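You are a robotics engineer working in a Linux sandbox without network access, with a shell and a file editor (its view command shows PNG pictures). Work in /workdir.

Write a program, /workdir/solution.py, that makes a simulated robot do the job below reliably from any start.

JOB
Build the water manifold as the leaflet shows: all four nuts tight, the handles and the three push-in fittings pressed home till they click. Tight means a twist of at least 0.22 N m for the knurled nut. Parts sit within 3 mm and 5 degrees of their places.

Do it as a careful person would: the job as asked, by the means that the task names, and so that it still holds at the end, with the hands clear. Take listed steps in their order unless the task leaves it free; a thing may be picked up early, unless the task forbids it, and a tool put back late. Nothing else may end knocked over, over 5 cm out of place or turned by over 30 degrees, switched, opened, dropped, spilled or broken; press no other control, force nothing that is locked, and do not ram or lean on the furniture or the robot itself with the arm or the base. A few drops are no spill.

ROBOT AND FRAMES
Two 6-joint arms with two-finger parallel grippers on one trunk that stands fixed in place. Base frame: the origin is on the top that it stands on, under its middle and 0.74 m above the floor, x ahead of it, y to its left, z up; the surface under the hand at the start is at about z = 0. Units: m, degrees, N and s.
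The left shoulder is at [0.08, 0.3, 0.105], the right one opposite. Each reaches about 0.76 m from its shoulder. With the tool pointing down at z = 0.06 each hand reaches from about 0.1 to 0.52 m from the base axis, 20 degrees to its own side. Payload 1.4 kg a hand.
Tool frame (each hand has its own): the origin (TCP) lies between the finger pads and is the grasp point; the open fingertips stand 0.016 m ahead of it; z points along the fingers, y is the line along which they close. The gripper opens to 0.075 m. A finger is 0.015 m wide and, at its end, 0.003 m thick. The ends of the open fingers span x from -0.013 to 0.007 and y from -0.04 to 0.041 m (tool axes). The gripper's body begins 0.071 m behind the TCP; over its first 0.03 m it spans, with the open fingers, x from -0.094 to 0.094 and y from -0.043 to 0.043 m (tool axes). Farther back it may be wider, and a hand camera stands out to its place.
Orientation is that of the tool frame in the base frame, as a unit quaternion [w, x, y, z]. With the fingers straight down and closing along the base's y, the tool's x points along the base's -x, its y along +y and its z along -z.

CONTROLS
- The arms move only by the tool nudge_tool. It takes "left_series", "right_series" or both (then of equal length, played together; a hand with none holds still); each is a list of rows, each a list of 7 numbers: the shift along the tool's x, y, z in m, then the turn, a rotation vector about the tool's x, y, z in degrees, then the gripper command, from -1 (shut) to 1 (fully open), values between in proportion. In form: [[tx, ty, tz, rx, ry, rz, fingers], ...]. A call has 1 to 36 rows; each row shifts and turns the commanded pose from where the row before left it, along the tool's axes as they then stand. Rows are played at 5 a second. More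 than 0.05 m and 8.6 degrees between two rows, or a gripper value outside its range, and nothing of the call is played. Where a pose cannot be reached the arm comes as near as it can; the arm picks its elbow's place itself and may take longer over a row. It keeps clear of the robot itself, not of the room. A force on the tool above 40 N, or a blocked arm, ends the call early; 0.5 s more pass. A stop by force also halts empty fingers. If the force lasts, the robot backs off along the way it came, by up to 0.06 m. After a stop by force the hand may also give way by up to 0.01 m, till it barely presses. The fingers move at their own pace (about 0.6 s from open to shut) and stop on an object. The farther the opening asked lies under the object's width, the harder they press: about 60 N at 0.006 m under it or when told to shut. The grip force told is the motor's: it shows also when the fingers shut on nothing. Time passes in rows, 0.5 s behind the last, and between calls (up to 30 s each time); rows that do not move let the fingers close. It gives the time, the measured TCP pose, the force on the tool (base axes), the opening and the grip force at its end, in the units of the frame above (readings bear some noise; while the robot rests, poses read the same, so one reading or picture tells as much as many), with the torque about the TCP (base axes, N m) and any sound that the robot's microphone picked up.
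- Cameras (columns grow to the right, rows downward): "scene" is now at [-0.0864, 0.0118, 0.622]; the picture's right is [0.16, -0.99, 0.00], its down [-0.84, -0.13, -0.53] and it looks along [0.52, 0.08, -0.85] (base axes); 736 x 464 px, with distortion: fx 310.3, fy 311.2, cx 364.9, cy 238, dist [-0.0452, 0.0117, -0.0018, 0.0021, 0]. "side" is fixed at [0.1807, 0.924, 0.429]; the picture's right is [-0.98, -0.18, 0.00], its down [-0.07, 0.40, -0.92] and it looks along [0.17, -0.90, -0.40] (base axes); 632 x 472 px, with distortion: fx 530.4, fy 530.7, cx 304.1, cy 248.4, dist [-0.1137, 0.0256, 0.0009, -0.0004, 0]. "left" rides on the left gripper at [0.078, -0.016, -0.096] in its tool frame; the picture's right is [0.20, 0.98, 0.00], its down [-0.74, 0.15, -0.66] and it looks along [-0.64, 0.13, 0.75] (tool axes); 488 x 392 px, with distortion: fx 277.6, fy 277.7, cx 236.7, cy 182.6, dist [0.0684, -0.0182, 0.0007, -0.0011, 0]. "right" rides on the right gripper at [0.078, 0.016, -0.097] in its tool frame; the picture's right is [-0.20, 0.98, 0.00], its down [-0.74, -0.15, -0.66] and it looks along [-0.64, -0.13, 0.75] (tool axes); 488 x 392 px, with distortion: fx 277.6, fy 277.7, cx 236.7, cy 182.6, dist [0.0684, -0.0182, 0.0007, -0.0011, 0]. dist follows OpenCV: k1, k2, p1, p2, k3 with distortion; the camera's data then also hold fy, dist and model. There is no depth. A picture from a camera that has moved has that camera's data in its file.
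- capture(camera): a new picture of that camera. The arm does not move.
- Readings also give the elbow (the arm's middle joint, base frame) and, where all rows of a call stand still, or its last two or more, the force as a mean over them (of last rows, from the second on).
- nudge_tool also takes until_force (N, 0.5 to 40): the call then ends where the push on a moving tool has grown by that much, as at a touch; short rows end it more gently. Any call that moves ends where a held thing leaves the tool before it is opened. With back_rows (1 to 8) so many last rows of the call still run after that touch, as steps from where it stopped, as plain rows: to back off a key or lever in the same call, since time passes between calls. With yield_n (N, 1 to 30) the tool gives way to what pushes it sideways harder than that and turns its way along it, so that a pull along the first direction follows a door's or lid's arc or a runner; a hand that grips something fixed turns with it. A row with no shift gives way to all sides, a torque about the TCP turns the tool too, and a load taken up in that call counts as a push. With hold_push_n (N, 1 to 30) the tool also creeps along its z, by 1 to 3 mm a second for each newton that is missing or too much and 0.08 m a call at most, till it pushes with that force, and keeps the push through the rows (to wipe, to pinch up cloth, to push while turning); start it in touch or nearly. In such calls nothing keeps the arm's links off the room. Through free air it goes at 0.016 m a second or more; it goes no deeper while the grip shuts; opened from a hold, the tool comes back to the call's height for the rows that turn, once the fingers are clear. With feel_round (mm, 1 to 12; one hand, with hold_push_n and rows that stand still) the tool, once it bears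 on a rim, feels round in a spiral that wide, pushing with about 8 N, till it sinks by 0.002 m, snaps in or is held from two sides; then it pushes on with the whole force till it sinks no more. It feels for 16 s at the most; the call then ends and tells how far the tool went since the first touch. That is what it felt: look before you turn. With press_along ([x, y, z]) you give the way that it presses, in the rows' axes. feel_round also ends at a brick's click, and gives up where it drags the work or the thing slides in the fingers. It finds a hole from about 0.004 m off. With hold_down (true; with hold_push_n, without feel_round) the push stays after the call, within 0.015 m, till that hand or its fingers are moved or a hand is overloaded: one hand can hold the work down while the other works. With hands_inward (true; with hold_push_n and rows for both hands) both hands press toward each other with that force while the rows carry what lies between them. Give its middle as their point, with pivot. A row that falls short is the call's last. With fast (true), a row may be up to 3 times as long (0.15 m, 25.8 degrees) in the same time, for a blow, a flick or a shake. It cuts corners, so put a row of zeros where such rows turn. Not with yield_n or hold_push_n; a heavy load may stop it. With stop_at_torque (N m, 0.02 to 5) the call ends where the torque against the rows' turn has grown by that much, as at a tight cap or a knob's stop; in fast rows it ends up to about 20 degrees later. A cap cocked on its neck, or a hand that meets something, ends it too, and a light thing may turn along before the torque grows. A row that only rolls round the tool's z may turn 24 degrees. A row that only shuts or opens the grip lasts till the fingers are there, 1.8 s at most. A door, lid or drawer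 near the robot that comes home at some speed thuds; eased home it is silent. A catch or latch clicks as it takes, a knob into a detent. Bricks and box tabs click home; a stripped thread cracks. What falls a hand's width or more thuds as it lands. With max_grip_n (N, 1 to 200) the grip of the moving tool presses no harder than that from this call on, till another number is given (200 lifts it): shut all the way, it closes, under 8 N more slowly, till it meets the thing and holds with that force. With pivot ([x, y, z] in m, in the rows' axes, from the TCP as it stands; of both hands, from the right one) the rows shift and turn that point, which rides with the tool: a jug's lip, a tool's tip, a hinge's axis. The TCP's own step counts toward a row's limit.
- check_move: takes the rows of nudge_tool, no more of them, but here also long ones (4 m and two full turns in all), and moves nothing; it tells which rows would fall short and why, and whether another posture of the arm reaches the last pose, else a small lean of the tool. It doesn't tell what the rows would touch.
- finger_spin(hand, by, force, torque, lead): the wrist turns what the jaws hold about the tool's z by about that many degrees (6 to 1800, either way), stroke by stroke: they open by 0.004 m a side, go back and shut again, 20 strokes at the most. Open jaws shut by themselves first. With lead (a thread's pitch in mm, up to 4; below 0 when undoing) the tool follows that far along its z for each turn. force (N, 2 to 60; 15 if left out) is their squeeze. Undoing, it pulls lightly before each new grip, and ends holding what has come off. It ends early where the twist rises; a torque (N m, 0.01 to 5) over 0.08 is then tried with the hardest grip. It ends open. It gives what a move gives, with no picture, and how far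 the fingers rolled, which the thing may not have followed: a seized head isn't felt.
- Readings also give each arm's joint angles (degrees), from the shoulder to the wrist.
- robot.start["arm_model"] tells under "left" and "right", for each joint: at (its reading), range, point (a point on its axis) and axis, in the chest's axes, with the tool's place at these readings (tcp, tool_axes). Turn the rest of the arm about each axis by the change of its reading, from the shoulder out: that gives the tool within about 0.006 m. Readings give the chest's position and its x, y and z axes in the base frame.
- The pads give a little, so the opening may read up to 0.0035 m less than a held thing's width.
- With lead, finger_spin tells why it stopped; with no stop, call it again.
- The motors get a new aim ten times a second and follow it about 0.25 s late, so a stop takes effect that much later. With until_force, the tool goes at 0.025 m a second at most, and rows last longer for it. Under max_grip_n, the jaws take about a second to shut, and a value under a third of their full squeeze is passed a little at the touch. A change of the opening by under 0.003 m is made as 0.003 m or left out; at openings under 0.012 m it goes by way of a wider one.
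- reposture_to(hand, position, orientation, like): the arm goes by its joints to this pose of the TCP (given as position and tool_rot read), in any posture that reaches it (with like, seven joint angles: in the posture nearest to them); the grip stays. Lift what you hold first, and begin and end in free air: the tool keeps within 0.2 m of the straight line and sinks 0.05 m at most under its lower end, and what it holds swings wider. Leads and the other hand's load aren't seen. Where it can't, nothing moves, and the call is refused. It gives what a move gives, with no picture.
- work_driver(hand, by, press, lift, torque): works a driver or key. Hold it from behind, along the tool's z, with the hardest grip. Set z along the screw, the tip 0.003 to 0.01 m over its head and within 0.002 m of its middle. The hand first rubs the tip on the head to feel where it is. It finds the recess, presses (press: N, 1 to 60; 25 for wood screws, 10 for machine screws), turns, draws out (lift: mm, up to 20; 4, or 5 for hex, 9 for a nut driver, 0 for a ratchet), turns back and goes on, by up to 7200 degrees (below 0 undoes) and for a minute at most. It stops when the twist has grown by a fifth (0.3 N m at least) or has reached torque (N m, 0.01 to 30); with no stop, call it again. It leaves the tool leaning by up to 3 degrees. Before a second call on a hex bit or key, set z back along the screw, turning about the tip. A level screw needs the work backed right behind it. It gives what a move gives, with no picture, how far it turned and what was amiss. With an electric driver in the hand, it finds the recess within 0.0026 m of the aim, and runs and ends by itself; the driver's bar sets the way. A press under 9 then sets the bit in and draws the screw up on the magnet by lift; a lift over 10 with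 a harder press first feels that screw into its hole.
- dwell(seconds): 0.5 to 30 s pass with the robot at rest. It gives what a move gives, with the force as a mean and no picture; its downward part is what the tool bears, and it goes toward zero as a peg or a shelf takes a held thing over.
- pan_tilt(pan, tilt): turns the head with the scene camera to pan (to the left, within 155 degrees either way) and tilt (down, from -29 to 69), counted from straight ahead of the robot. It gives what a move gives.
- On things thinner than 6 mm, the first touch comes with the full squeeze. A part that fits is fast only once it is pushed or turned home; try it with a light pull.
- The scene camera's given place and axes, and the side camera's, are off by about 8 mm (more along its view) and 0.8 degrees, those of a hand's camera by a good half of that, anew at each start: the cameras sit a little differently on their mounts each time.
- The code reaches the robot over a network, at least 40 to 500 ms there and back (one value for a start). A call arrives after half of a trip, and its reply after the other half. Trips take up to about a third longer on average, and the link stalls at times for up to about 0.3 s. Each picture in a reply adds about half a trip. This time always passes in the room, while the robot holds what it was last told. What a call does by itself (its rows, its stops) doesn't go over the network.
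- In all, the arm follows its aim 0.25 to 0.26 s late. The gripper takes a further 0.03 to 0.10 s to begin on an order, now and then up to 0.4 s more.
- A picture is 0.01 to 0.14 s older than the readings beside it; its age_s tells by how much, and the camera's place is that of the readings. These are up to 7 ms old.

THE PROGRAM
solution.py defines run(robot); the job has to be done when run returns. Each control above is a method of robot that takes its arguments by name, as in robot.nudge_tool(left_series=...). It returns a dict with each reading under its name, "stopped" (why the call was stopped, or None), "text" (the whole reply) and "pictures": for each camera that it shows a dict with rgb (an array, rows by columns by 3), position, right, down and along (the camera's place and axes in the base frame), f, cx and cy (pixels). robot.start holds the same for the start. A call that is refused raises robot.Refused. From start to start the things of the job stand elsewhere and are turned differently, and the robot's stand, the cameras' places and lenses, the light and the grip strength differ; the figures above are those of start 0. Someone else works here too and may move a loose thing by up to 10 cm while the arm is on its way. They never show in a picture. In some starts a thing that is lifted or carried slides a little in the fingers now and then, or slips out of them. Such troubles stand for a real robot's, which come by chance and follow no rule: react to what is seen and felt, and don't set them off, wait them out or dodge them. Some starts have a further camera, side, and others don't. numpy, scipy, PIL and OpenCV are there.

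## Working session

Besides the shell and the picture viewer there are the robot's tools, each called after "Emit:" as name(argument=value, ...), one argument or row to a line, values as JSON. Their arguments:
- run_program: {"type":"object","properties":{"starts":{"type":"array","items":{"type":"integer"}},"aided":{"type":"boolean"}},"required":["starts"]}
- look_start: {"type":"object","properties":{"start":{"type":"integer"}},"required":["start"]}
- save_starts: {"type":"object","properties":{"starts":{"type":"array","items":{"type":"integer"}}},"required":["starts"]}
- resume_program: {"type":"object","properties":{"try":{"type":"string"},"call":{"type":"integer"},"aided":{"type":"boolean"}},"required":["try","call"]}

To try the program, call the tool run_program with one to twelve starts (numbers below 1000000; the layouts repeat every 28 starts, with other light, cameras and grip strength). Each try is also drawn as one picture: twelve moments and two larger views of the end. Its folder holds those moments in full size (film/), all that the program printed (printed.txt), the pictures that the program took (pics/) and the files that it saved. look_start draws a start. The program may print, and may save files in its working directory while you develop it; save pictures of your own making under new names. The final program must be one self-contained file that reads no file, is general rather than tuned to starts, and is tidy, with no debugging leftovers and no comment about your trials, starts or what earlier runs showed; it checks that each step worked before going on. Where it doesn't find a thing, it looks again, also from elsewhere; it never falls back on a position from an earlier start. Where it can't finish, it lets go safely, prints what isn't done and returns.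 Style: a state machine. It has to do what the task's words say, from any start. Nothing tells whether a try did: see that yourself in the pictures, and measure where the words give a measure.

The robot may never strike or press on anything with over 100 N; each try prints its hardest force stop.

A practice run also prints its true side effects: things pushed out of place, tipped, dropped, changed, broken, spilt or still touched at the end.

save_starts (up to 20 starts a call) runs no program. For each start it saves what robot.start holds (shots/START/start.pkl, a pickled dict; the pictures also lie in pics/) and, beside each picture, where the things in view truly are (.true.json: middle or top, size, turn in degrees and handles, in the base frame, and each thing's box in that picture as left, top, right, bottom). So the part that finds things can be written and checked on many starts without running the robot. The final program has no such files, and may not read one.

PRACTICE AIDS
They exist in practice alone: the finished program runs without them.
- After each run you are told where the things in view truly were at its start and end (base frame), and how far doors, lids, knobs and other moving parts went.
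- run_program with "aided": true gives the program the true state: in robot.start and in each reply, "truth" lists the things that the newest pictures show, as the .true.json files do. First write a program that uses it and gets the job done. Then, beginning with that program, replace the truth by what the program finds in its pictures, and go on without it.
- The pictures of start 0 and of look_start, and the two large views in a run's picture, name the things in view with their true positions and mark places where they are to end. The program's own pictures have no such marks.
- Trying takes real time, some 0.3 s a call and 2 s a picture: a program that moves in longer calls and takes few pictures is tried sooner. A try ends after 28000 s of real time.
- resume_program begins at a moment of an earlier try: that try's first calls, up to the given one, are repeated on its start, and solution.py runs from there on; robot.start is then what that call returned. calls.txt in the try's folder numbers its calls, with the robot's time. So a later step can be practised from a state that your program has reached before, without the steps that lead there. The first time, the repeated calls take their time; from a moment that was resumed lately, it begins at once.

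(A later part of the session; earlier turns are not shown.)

View /workdir/v/a.jpg

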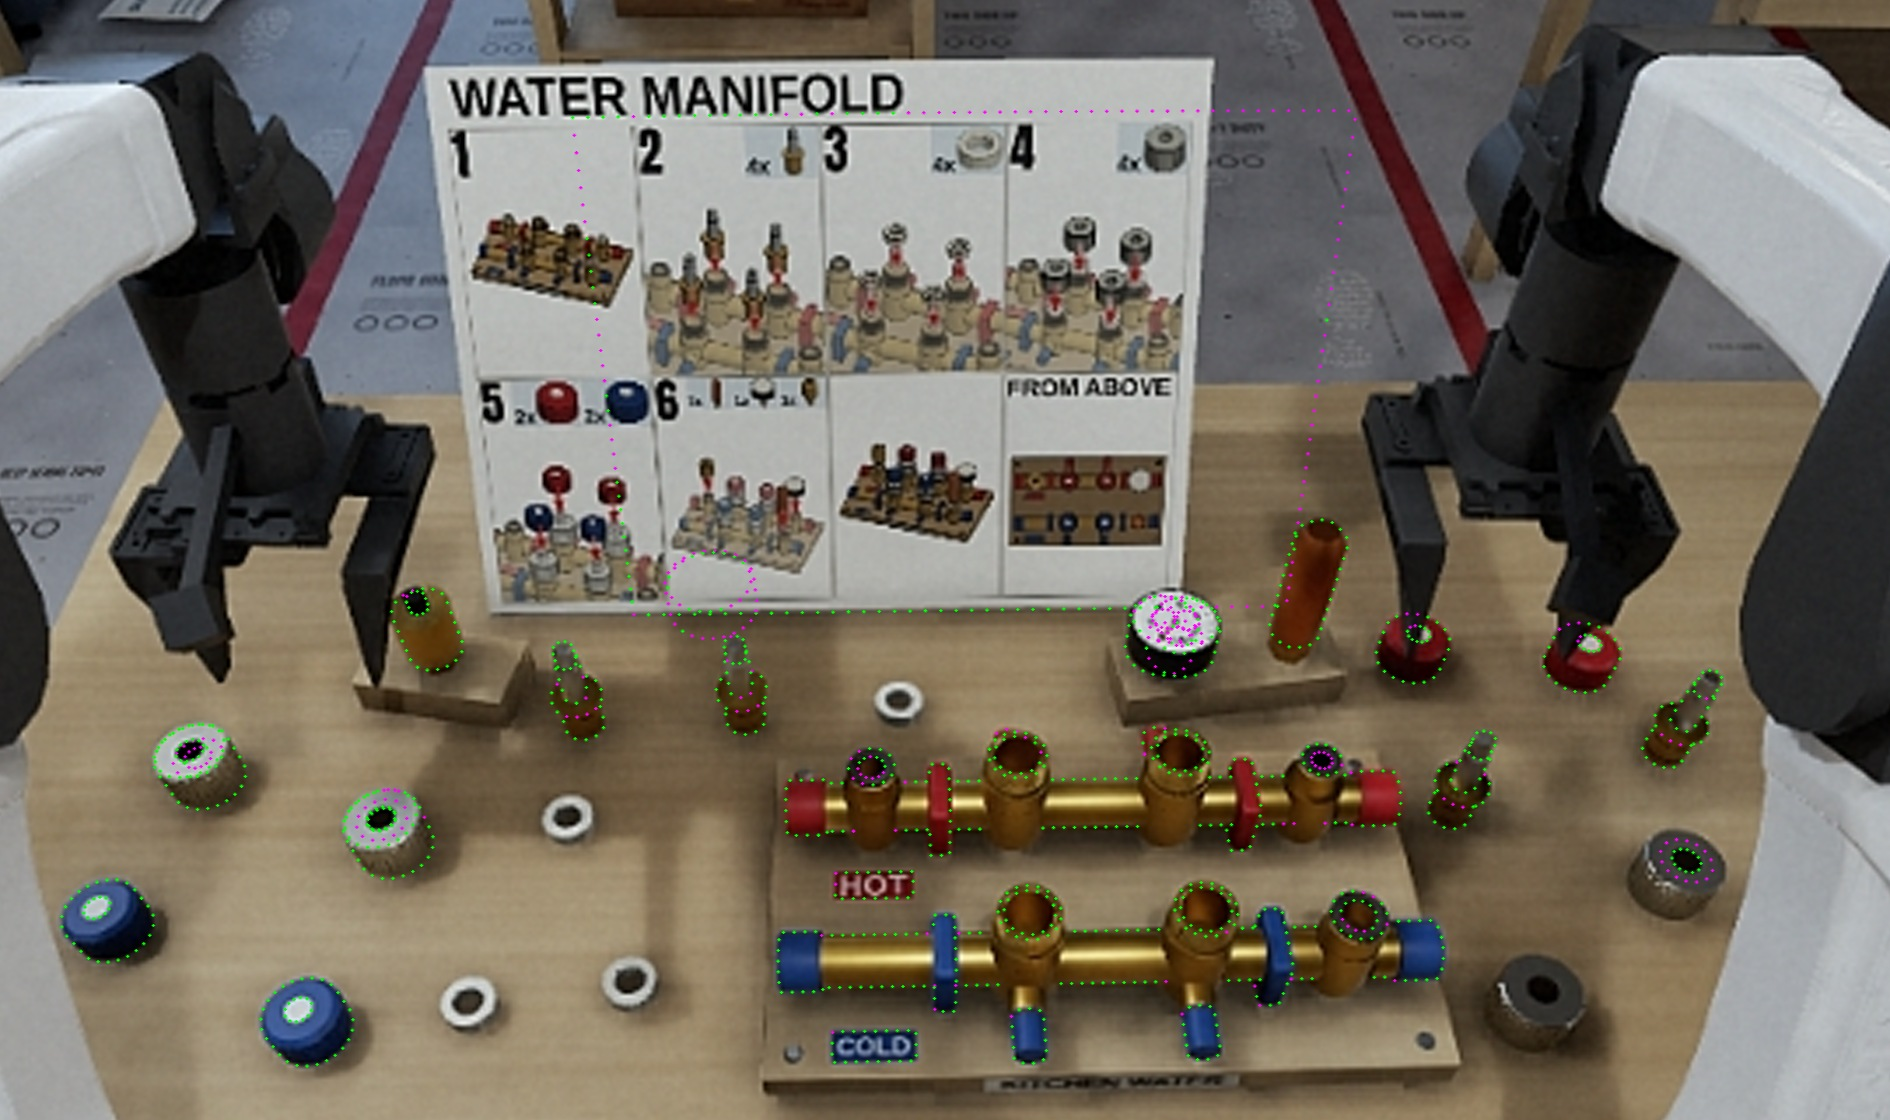

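```bash
cd /workdir && ls && wc -l src/*.py *.py
```

```text
arm0.py
arm1.py
ba.py
ba0.py
ba1.py
col0.py
det0.py
dev.py
dyn0.py
fing0.py
fingers.npy
geo0.py
geo1.pkl
geo1.py
kin.py
mont.py
mounts.pkl
pics
runs
shots
solution.py
src
start0
tr.py
ut.py
v
x0.py
   91 src/00_head.py
  283 src/10_vision.py
   85 src/20_models.py
   75 src/30_find.py
   36 arm0.py
   37 arm1.py
   36 ba.py
   24 ba0.py
   34 ba1.py
   21 col0.py
   13 det0.py
   17 dev.py
   19 dyn0.py
   47 fing0.py
   42 geo0.py
   25 geo1.py
   30 kin.py
   14 mont.py
   91 solution.py
   15 tr.py
   26 ut.py
   36 x0.py
 1097 total
```

```bash
cd /workdir && cat src/00_head.py src/10_vision.py
```

```text
"""Builds the water manifold: cartridges, packing rings, nuts, handles, push-in fittings.

Lengths are in millimetres and angles in degrees; a pose is a 4 x 4 matrix in the base frame.
"""
import itertools
from dataclasses import dataclass, field

import cv2
import numpy as np
from scipy.spatial import ConvexHull
from scipy.spatial.transform import Rotation

# ---------------------------------------------------------------------------- poses

UP = np.array([0.0, 0.0, 1.0])
norm = np.linalg.norm


def rx(angle):
    c, s = np.cos(np.radians(angle)), np.sin(np.radians(angle))
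    return np.array([[1, 0, 0], [0, c, -s], [0, s, c]])


def ry(angle):
    c, s = np.cos(np.radians(angle)), np.sin(np.radians(angle))
    return np.array([[c, 0, s], [0, 1, 0], [-s, 0, c]])


def rz(angle):
    c, s = np.cos(np.radians(angle)), np.sin(np.radians(angle))
    return np.array([[c, -s, 0], [s, c, 0], [0, 0, 1]])


def turn(vector):
    return cv2.Rodrigues(np.radians(np.asarray(vector, float)))[0]


def turn_vector(matrix):
    return np.degrees(Rotation.from_matrix(matrix).as_rotvec())


def pose(place=(0, 0, 0), axes=None):
    result = np.eye(4)
    result[:3, 3] = place
    if axes is not None:
        result[:3, :3] = axes
    return result


def inverse(frame):
    return pose(-frame[:3, 3] @ frame[:3, :3], frame[:3, :3].T)


def carry(frame, points):
    return np.asarray(points) @ frame[:3, :3].T + frame[:3, 3]


def screw(six):
    return pose(six[:3], turn(six[3:]))


def unscrew(frame):
    return np.r_[frame[:3, 3], turn_vector(frame[:3, :3])]


def shifted(frame, shift):
    return pose(frame[:3, 3] + shift, frame[:3, :3])


def nudged(frame, six):
    """The frame shifted and turned about its own origin, along the base axes."""
    return pose(frame[:3, 3] + six[:3], turn(six[3:]) @ frame[:3, :3])


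def difference(frame, other):
    """What nudges the other frame onto the first."""
    return np.r_[frame[:3, 3] - other[:3, 3], turn_vector(frame[:3, :3] @ other[:3, :3].T)]


def bearing(vector):
    return float(np.degrees(np.arctan2(vector[1], vector[0])))


def angle_between(a, b):
    return float(np.degrees(np.arctan2(norm(np.cross(a, b)), np.dot(a, b))))


def ramp(value, low, high):
    return np.clip((value - low) / (high - low), 0, 1)


# ---------------------------------------------------------------------------- pictures

BENCH_CHROMA = np.array([0.15, -0.25])


def log_colour(rgb):
    """Red against green, blue against green, and lightness, all as logarithms."""
    logs = np.log(np.maximum(rgb, 0) + 6)
    return logs[..., 0] - logs[..., 1], logs[..., 2] - logs[..., 1], logs.mean(-1)


def likeness(look, rgb):
    """How well colours pass for a material, from 0 to 1."""
    a, b, light = log_colour(rgb)
    if look == "red":
        return ramp(np.minimum(a, a + b), 0.25, 0.7)
    if look == "blue":
        return ramp(b - a, 0.2, 0.65)
    if look == "brass":
        return ramp(-b, 0.4, 0.75)
    if look == "copper":
        return ramp(a, 0.45, 0.7) * ramp(-b, 0.3, 0.6)
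    if look == "grey":
        return ramp(b - a, -0.33, -0.15) * ramp(a, 0.35, 0.2) * ramp(b - a, 0.6, 0.4)
    if look == "wood":
        return ramp(np.hypot(a - 0.17, 0.8 * (b + 0.29)), 0.19, 0.1)
    return ramp(light, 4.5, 3.7)


def contrast(look, inside, outside):
    """How well two colours pass for the inside and the outside of a material's outline."""
    if look == "any":
        return np.ones(inside.shape[:-1])
    if look.startswith("not "):
        return contrast(look[4:], outside, inside)
    if look == "dark":
        return ramp(log_colour(outside)[2] - log_colour(inside)[2], 0.03, 0.3)
    return ramp(likeness(look, inside) - likeness(look, outside), 0.1, 0.55)


class Picture:
    def __init__(self, data, gains=1.0):
        self.rgb = (data["rgb"] * gains).astype(np.float32)
        self.size = np.array(self.rgb.shape[1::-1])
        self.focal = np.array([data["f"], data.get("fy", data["f"])], float)
        self.centre = np.array([data["cx"], data["cy"]], float)
        self.dist = np.array(data.get("dist", np.zeros(5)), float)
        u, _, v = np.linalg.svd(np.array([data["right"], data["down"], data["along"]], float).T)
        self.given = pose(1000 * np.array(data["position"], float), u @ v)
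        self.camera = self.given
        self.hidden = np.zeros(self.rgb.shape[:2], np.uint8)

    def project(self, points):
        """Pixels of points that are given in the camera's frame."""
        plane = points[..., :2] / np.maximum(points[..., 2:], 1.0)
        x, y = plane[..., 0], plane[..., 1]
        k1, k2, p1, p2, k3 = self.dist
        r = np.minimum(x * x + y * y, 3.0)
        gain = 1 + r * (k1 + r * (k2 + r * k3)) + 2 * np.clip(p1 * y + p2 * x, -0.02, 0.02)
        return np.stack([x * gain + p2 * r, y * gain + p1 * r], -1) * self.focal + self.centre

    def pixels(self, points):
        return self.project(carry(inverse(self.camera), points))

    def rays(self, pixels):
        plane = ((np.asarray(pixels, float) - self.centre) / self.focal).reshape(-1, 1, 2)
        plane = cv2.undistortPoints(plane, np.eye(3), self.dist).reshape(-1, 2)
        return np.c_[plane, np.ones(len(plane))] @ self.camera[:3, :3].T

    def at_height(self, pixels, height):
        rays, eye = self.rays(pixels), self.camera[:3, 3]
        return eye + rays * ((height - eye[2]) / np.minimum(rays[:, 2:], -1e-3))

    def shows(self, pixels, border=2):
        inside = ((pixels >= border) & (pixels <= self.size - 1 - border)).all(-1)
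        at = np.clip(np.rint(pixels), 0, self.size - 1).astype(int)
        return inside & (self.hidden[at[..., 1], at[..., 0]] == 0)

    def colours(self, pixels):
        flat = pixels.reshape(-1, 2).astype(np.float32)
        padded = np.pad(flat, ((0, -len(flat) % 512 + 512), (0, 0))).reshape(-1, 512, 2)
        found = cv2.remap(self.rgb, padded, None, cv2.INTER_LINEAR, borderMode=cv2.BORDER_REPLICATE)
        return found.reshape(-1, 3)[:len(flat)].reshape(*pixels.shape[:-1], 3)


# ---------------------------------------------------------------------------- outline fitting

class Solid:
    """A convex piece of a model. With a look its outline is sought; with planes it hides others."""
    PLANES = 14

    def __init__(self, points, look=None, coarse=None, planes=None):
        self.points, self.look, self.planes = np.asarray(points, float), look, planes
        if coarse is not None:
            planes = ConvexHull(coarse).equations
            planes = planes[np.unique(planes.round(4) + 0.0, axis=0, return_index=True)[1]]
            self.planes = np.resize(planes + [0, 0, 0, 0.3], (self.PLANES, 4))

    def at(self, frame):
        planes = None if self.planes is None else self.planes @ inverse(frame)
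        return type(self)(carry(frame, self.points), self.look, planes=planes)

    def unsought(self):
        return Solid(self.points, planes=self.planes)

    @staticmethod
    def sides(flat):
        ring = cv2.convexHull(flat.astype(np.float32), returnPoints=False)[:, 0]
        return ring, np.roll(ring, -1)


class Ridge(Solid):
    """An open line of edges, listed clockwise round what it bounds as the camera sees it."""

    @staticmethod
    def sides(flat):
        return np.arange(len(flat) - 1), np.arange(1, len(flat))


def circle(radius, height, count=40):
    around = np.arange(count) * 2 * np.pi / count
    return np.c_[radius * np.cos(around), radius * np.sin(around), np.full(count, float(height))]


def disc(radius, height, look):
    return Solid(circle(radius, height), look)


def turned(profile, look=None):
    """A convex body of revolution about z, from pairs of radius and height."""
    radius = max(r for r, _ in profile)
    wide = [z for r, z in profile if r > 0.92 * radius]
    coarse = np.r_[circle(radius, min(wide), 12), circle(radius, max(wide), 12)]
    return Solid(np.concatenate([circle(r, z) for r, z in profile]), look, coarse)


def rod(radius, low, high, look=None):
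    return turned([(radius, low), (radius, high)], look)


def placed(solids, frame):
    return [solid.at(frame) for solid in solids]


def covered(points, eye, solids):
    """Which points the solids hide from the eye."""
    planes = np.array([solid.planes for solid in solids if solid.planes is not None], np.float32)
    if not len(planes) or not len(points):
        return np.zeros(len(points), bool)
    at_eye = planes[..., :3] @ eye.astype(np.float32) + planes[..., 3]
    slope = np.einsum("nk,spk->nsp", (points - eye).astype(np.float32), planes[..., :3], optimize=True)
    crossing = -at_eye / np.where(slope == 0, np.float32(1e-9), slope)
    enter = np.where(slope < 0, crossing, 0).max(-1)
    leave = np.where(slope >= 0, crossing, 1).min(-1)
    return (np.maximum(enter, 0) < np.minimum(leave, 1)).any(-1)


class Outline:
    """Points along the visible outlines of solids, and the picture's edges near them."""
    STEP = 0.5
    CANDIDATES = 4

    def __init__(self, picture, solids, view, spacing=3.0):
        """The view takes the solids' frame into the camera's."""
        self.picture = picture
        self.looks = [solid.look for solid in solids]
        parts = [(np.zeros((0, 3)), np.zeros((0, 2)), np.zeros(0, int))]
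        for number, solid in enumerate(solids):
            traced = self.trace(solid, view, spacing) if solid.look else None
            if traced:
                parts.append((*traced, np.full(len(traced[0]), number)))
        points, normals, owners = (np.concatenate(column) for column in zip(*parts))
        pixels = picture.project(carry(view, points))
        keep = picture.shows(pixels, 3)
        keep[keep] = ~covered(points[keep], inverse(view)[:3, 3], solids)
        self.points, self.normals, self.owners, self.pixels = points[keep], normals[keep], owners[keep], pixels[keep]
        self.offsets = self.strengths = np.zeros((len(self.points), self.CANDIDATES))

    def trace(self, solid, view, spacing):
        seen = carry(view, solid.points)
        if seen[:, 2].min() < 15:
            return None
        flat = seen[:, :2] / seen[:, 2:] * self.picture.focal
        if (flat.min(0) > 0.6 * self.picture.size).any() or (flat.max(0) < -0.6 * self.picture.size).any():
            return None
        ring, following = solid.sides(flat)
        lengths = norm(flat[following] - flat[ring], axis=1) + 1e-9
        ends = np.cumsum(lengths)
        count = int(np.clip(ends[-1] / spacing, 12, 160))
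        along = (np.arange(count) + 0.5) * ends[-1] / count
        side = np.searchsorted(ends, along)
        way = solid.points[following[side]] - solid.points[ring[side]]
        points = solid.points[following[side]] - way * ((ends[side] - along) / lengths[side])[:, None]
        step = 0.05 * way / (norm(way, axis=1, keepdims=True) + 1e-9)
        tangent = self.picture.project(carry(view, points + step)) - self.picture.project(carry(view, points - step))
        tangent /= norm(tangent, axis=1, keepdims=True) + 1e-12
        return points, np.c_[tangent[:, 1], -tangent[:, 0]]

    def search(self, reach):
        """Lists for each point the best edges of the right look within reach (pixels) across the outline."""
        if not len(self.points):
            return self
        across = np.arange(-reach - 2.5, reach + 2.51, self.STEP)
        tangents = self.normals[:, ::-1] * [1, -1]
        line = self.pixels[:, None] + across[:, None] * self.normals[:, None]
        profile = sum(self.picture.colours(line + k * tangents[:, None]) for k in (-1, 0, 1)) / 3
        slope = norm(profile[:, 5:-3] - profile[:, 3:-5], axis=-1)
        before, peak, after = slope[:, :-2], slope[:, 1:-1], slope[:, 2:]
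        inside, outside = profile[:, 1:-9], profile[:, 9:-1]
        strength = ramp(peak / (20 + 0.5 * (inside + outside).mean(-1)), 0.03, 0.2)
        strength *= (peak > before) & (peak >= after) & self.picture.shows(line[:, 5:-5])
        looks = np.array(self.looks, object)[self.owners]
        for look in set(looks):
            rows = looks == look
            strength[rows] *= np.max([contrast(one, inside[rows], outside[rows]) for one in look.split("|")], 0)
        offsets = across[5:-5] + self.STEP * np.clip(
            0.5 * (after - before) / np.maximum(2 * peak - before - after, 1e-6), -0.5, 0.5)
        best = np.argsort(-strength * (1 - 0.6 * np.abs(offsets) / (reach + 1)), axis=1)[:, :self.CANDIDATES]
        self.offsets, self.strengths = np.take_along_axis(offsets, best, 1), np.take_along_axis(strength, best, 1)
        return self

    def travel(self, view):
        """How far each point moves across the outline under another view."""
        return ((self.picture.project(carry(view, self.points)) - self.pixels) * self.normals).sum(1)

    def match(self, travel, sigma):
        """For each point the way to its edge, and how much that counts."""
        gap = self.offsets - travel[:, None]
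        weight = self.strengths * np.exp(-0.5 * (gap / sigma) ** 2)
        total = weight.sum(1)
        return (weight * gap).sum(1) / (total + 1e-9), weight.max(1, initial=0) ** 2 / (total + 0.1)

    def support(self, travel=0.0, sigma=1.0):
        gap = self.offsets - np.asarray(travel)[..., None]
        return (self.strengths * np.exp(-0.5 * (gap / sigma) ** 2)).max(-1, initial=0)

    def best_shift(self, reach):
        """The shift of the whole outline in the picture that puts the most of it on edges."""
        line = np.arange(-reach, reach + 0.1, 1.5)
        shifts = np.stack(np.meshgrid(line, line), -1).reshape(-1, 2)
        shifts = shifts[norm(shifts, axis=1) <= reach]
        score = self.support(shifts @ self.normals.T, 2.0).sum(1)
        return shifts[np.argmax(score * (1 - 0.15 * (norm(shifts, axis=1) / reach) ** 2))]


@dataclass
class Fit:
    values: np.ndarray
    information: np.ndarray
    covariance: np.ndarray
    share: float
    count: float
    outline: Outline


def fit_outline(picture, solids, view_of, prior, reach=0, start=None, spacing=3.0, noise=1.0):
    """Finds the values for which view_of(values) lays the solids on the picture's edges.

    The prior is the covariance of the values about zero; reach is how many pixels off they may be.
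    """
    belief = np.linalg.inv(prior)
    values = np.zeros(len(prior)) if start is None else np.array(start, float)
    information = np.zeros_like(belief)
    stages = [(reach, None)] * bool(reach) + [(7, (3.0, 2.2, 1.6, 1.2)), (3, (1.2, 0.9, 0.7, 0.7))]
    for span, sigmas in stages:
        outline = Outline(picture, solids, view_of(values), spacing if sigmas else 1.5 * spacing).search(span)
        if len(outline.points) < 6:
            return Fit(values, 0 * belief, prior, 0.0, 0.0, outline)
        slopes = np.stack([outline.travel(view_of(values + 0.01 * unit)) for unit in np.eye(len(values))], 1) / 0.01
        if sigmas is None:
            wanted = outline.normals @ outline.best_shift(reach)
            weight = 4.0 / len(wanted)
            values = values + np.linalg.solve(weight * slopes.T @ slopes + belief, weight * slopes.T @ wanted)
            continue
        for sigma in sigmas:
            gap, weight = outline.match(outline.travel(view_of(values)), sigma)
            weight = weight / (noise * sigma / 0.7) ** 2
            information = slopes.T @ (slopes * weight[:, None])
            values = values + np.linalg.solve(information + belief, slopes.T @ (weight * gap) - belief @ values)
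    support = outline.support(outline.travel(view_of(values)))
    return Fit(values, information, np.linalg.inv(information + belief), support.mean(), support.sum(), outline)
```

```bash
cd /workdir && cat src/20_models.py src/30_find.py kin.py
```

```text
# ---------------------------------------------------------------------------- what the things look like

DECK = 18.0
ROW, SEAT, SOCKET = 45.0, 40.0, 112.0
PIPE_Z, SEAT_Z, SOCKET_Z = DECK + 21.3, DECK + 62.6, DECK + 55.0
COLLETS = {"vent": (ROW, SOCKET, 11.4, 6.75), "gauge": (ROW, -SOCKET, 9.85, 5.2), "arrester": (-ROW, -SOCKET, 12.85, 8.3)}


def block(low, high, look=None):
    corners = np.array(list(itertools.product(*zip(low, high))), float)
    return Solid(corners, look, corners)


def board_solids():
    """The bare manifold: x runs from the cold to the hot pipe, z = 0 is the bench."""
    solids = []
    for side, colour, label in ((1, "red", 11.05), (-1, "blue", -78.95)):
        x = side * ROW
        pipe = pose([x, 0, PIPE_Z], rx(-90))
        solids.append(rod(12.3, -137, 137, "brass").at(pipe))
        solids.append(Solid([[label + a, SOCKET + b, DECK] for a in (-7.9, 7.9) for b in (-19.85, 19.85)], colour))
        for end in (-1, 1):
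            solids.append(rod(14.1, end * 136.2, end * 155.7, colour).at(pipe))
            solids.append(block([x - 16.3, end * 78 - 4.9, DECK], [x + 16.3, end * 78 + 4.9, DECK + 35], colour))
            solids += placed([rod(7.5, 0, 27.5), rod(7.5, 27.5, 48, colour)],
                             pose([x, end * SEAT, DECK + 15.5], ry(90 * side)))
            solids += placed([rod(17.5, DECK + 6, DECK + 48), rod(14.3, DECK + 48, SEAT_Z),
                              disc(11.6, SEAT_Z, "dark"), disc(14.3, SEAT_Z, "any")], pose([x, end * SEAT, 0]))
    for x, y, outer, inner in COLLETS.values():
        solids += placed([rod(outer + 3, DECK + 6, SOCKET_Z - 5), disc(outer, SOCKET_Z, "grey"),
                          disc(inner, SOCKET_Z - 0.7, "not grey")], pose([x, y, 0]))
    return solids


BOARD = board_solids()


@dataclass
class Kind:
    """A sort of part, a body of revolution with z = 0 at its lower end."""
    name: str
    solids: list
    patches: list       # what a search looks for: look, height, inner and outer radius
    radius: float
    height: float
    rest: float = 0.0   # height of its lower end where it waits

    def seen_at(self, place):
        return placed(self.solids, pose([*place[:2], self.rest]))


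def handle(colour):
    return Kind(colour + " handle", [turned([(19, 0), (19, 19), (16, 22)], colour), disc(6.5, 22, "not " + colour)],
                [(colour, 21, 10, 15), (colour, 8, 0, 12), ("not " + colour, 22, 0, 3)], 19, 22)


CARTRIDGE = Kind("cartridge", [rod(11, 0, 24, "brass"), rod(14, 24, 27, "brass"), rod(6.5, 27, 54, "any"),
                               turned([(5.5, 54), (5.5, 64), (4, 66)], "any")],
                 [("brass", 4, 0, 7), ("brass", 14, 0, 8), ("not brass", 60, 0, 4)], 14, 66)
RING = Kind("ring", [rod(13.5, 0, 9), disc(13.5, 9, "not dark"), disc(7.5, 9, "dark")],
            [("grey", 9, 9.5, 12)], 13.5, 9)
NUT = Kind("nut", [turned([(20, 0), (20, 25)], "any"), disc(18.5, 27, "grey"), disc(7.5, 27, "dark")],
           [("grey", 27, 11, 16)], 20, 27)
RED, BLUE = handle("red"), handle("blue")
GAUGE = Kind("gauge", [rod(25, 32, 52, "dark"), disc(23.5, 52, "not dark")],
             [("grey", 52, 0, 20), ("not dark", 52, 0, 20)], 25, 52, 8)
VENT = Kind("vent", [rod(15, 28, 62, "brass"), rod(5, 62, 70, "dark")],
            [("brass", 34, 0, 11), ("brass", 46, 0, 11), ("not brass", 69, 0, 3)], 15, 70, 8)
ARRESTER = Kind("arrester", [turned([(9, 28), (14, 34), (14, 102), (9, 108)], "copper")],
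                [("copper", 40, 0, 9), ("copper", 70, 0, 9), ("copper", 95, 0, 9)], 14, 108, 8)
KINDS = (CARTRIDGE, RING, NUT, RED, BLUE, GAUGE, VENT, ARRESTER)

LEAFLET_SIZE, LEAFLET_LEAN = (400.0, 280.0), 20.0


def leaflet_solids():
    """The card: its foot lies along y and it leans toward +x."""
    width, height = LEAFLET_SIZE
    face = Solid([[0, y, z] for y in (-width / 2, width / 2) for z in (0, height)], "any")
    return placed([face, block([0, -width / 2, 0], [4, width / 2, height])], pose(axes=ry(LEAFLET_LEAN)))


LEAFLET = leaflet_solids()


# ---------------------------------------------------------------------------- finding things

class Overview:
    """A picture laid flat on level planes, over a grid of places on the bench."""

    def __init__(self, picture, low, high, cell):
        self.picture, self.cell = picture, cell
        self.grid = np.stack(np.meshgrid(*(np.arange(a, b, cell) for a, b in zip(low, high)), indexing="ij"), -1)
        self.layers = {}

    def layer(self, look, height):
        if height not in self.layers:
            points = np.dstack([self.grid, np.full(self.grid.shape[:2], height)])
            pixels = self.picture.pixels(points)
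            self.layers[height] = self.picture.colours(pixels), self.picture.shows(pixels)
        colours, shown = self.layers[height]
        found = 1 - likeness(look[4:], colours) if look.startswith("not ") else likeness(look, colours)
        return (found * shown).astype(np.float32)

    def patch(self, look, height, inner, outer):
        line = np.arange(-np.ceil(outer / self.cell), np.ceil(outer / self.cell) + 1) * self.cell
        radius = np.hypot(*np.meshgrid(line, line))
        kernel = ramp(radius, outer + self.cell / 2, outer - self.cell / 2)
        if inner:
            kernel *= ramp(radius, inner - self.cell / 2, inner + self.cell / 2)
        return cv2.filter2D(self.layer(look, height), -1, kernel / kernel.sum())

    def peaks(self, score, least, apart, most):
        score, found = score.copy(), []
        while len(found) < most and score.max() > least:
            place = self.grid[np.unravel_index(score.argmax(), score.shape)]
            found.append((place, float(score.max())))
            score[norm(self.grid - place, axis=-1) < apart] = 0
        return found


def on_bench(values):
    return pose([values[0], values[1], 0], rz(values[2]))


def find_board(picture):
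    """The board's x, y and heading, or None."""
    view = Overview(picture, (-100, -600), (800, 600), 5.0)
    marks = [(colour, side * ROW, y) for side, colour in ((1, "red"), (-1, "blue")) for y in (-146, -78, 78, 146)]
    marks += [("brass", side * ROW, y) for side in (1, -1) for y in (-112, -40, 0, 40, 112)]
    maps = {look: cv2.GaussianBlur(view.layer(look, PIPE_Z + 4), (0, 0), 1.2) for look in ("red", "blue", "brass")}
    best = (0.0, None)
    for heading in range(-180, 180, 3):
        score = sum(np.roll(maps[look], -np.rint((rz(heading) @ [x, y, 0])[:2] / view.cell).astype(int), (0, 1))
                    for look, x, y in marks)
        if score.max() >= best[0]:
            best = (score.max(), np.r_[view.grid[np.unravel_index(score.argmax(), score.shape)], heading])
    board = on_bench(best[1])
    fit = fit_outline(picture, BOARD, lambda v: inverse(picture.camera) @ nudged(board, v),
                      np.diag([10, 10, 10, 0.7, 0.7, 3]) ** 2, reach=9, spacing=2)
    return (nudged(board, fit.values), fit) if fit.share > 0.45 else None


def candidates(view, kind, scenery, most=14):
    """Places where a part of this kind seems to stand, each with a score from 0 to 1."""
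    picture = view.picture
    score = np.prod([view.patch(look, kind.rest + z, inner, outer) for look, z, inner, outer in kind.patches], 0)
    score = np.maximum(score, 0) ** (1 / len(kind.patches))
    score *= ramp(view.patch("wood", kind.rest + kind.height / 3, kind.radius + 8, kind.radius + 18), 0.1, 0.5)
    found = []
    for place, colour in view.peaks(score, 0.2, 14, 3 * most):
        frame = pose([*place, kind.rest])
        if len(found) == most or covered(carry(frame, [[0, 0, kind.height]]), picture.camera[:3, 3], scenery)[0]:
            continue
        fit = fit_outline(picture, kind.solids, lambda v: inverse(picture.camera) @ shifted(frame, [*v, 0]),
                          np.eye(2) * 4.0 ** 2, spacing=1.5)
        found.append((place + fit.values, colour, fit.share))
    return found


import numpy as np
from scipy.spatial.transform import Rotation as Rot
def Rq(q): return Rot.from_quat([q[1],q[2],q[3],q[0]]).as_matrix()
def rx(a): c,s=np.cos(np.radians(a)),np.sin(np.radians(a)); return np.array([[1,0,0],[0,c,-s],[0,s,c]])
def ry(a): c,s=np.cos(np.radians(a)),np.sin(np.radians(a)); return np.array([[c,0,s],[0,1,0],[-s,0,c]])
def rz(a): c,s=np.cos(np.radians(a)),np.sin(np.radians(a)); return np.array([[c,-s,0],[s,c,0],[0,0,1]])
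def down(yaw=0,pitch=0,roll=0): return rz(yaw)@ry(180-pitch)@rz(roll)
SG={'left':-1,'right':1}
L1,L2,A2,L3,L4,OFF=.264,.2522,13.76,.074,.1663,.044
def fk(h,q,frames=False):
    s=SG[h]; R=rz(s*q[0]); p=np.array([.06,-.3*s,.105]); F=[(p,s*R[:,2])]
    p=p+R@[.02,0,0]; F.append((p,R[:,1]))
    R=R@ry(q[1]); p=p+R@[0,0,L1]; F.append((p,R[:,1]))
    R=R@ry(q[2]); p=p+R@ry(-A2)@[0,0,L2]; F.append((p,R[:,1]))
    R=R@ry(q[3]); p=p+R@[0,0,L3]; F.append((p,s*R[:,0]))
    R=R@rx(s*(q[4]-90)); F.append((p,s*R[:,2])); R=R@rz(s*q[5]); p=p+R@[OFF,0,L4]
    return (p,R,F) if frames else (p,R)
LO=np.array([-148,-88,2,-88,2,-118.]);HI=np.array([173,118,175,88,178,118.])
def ik(h,p,R):
    s=SG[h]; w=p-R@[OFF,0,L4]-[.06,-.3*s,.105]
    az=np.degrees(np.arctan2(w[1],w[0])); M=rz(-az)@R
    pit=np.degrees(np.arctan2(M[0,2],M[2,2]))%360
    N=ry(-pit)@M; q5=np.degrees(np.arctan2(-N[1,2],N[2,2])); N=rx(-q5)@N; q6=np.degrees(np.arctan2(N[1,0],N[0,0]))
    r=np.hypot(w[0],w[1])-.02-L3*np.sin(np.radians(pit)); z=w[2]-L3*np.cos(np.radians(pit))
    c=(r*r+z*z-L1*L1-L2*L2)/(2*L1*L2)
    if abs(c)>1: return None
    e=np.arccos(c); q2=np.degrees(np.arctan2(r,z)-np.arctan2(L2*np.sin(e),L1+L2*np.cos(e))); q3=np.degrees(e)+A2
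    return np.array([s*az,q2,q3,pit-q2-q3,90+s*q5,s*q6])
def ok(q,m=1): return q is not None and (q>LO+m).all() and (q<HI-m).all()
def Q(o,h): return np.delete(o[h+'_joint angles'],2)
```

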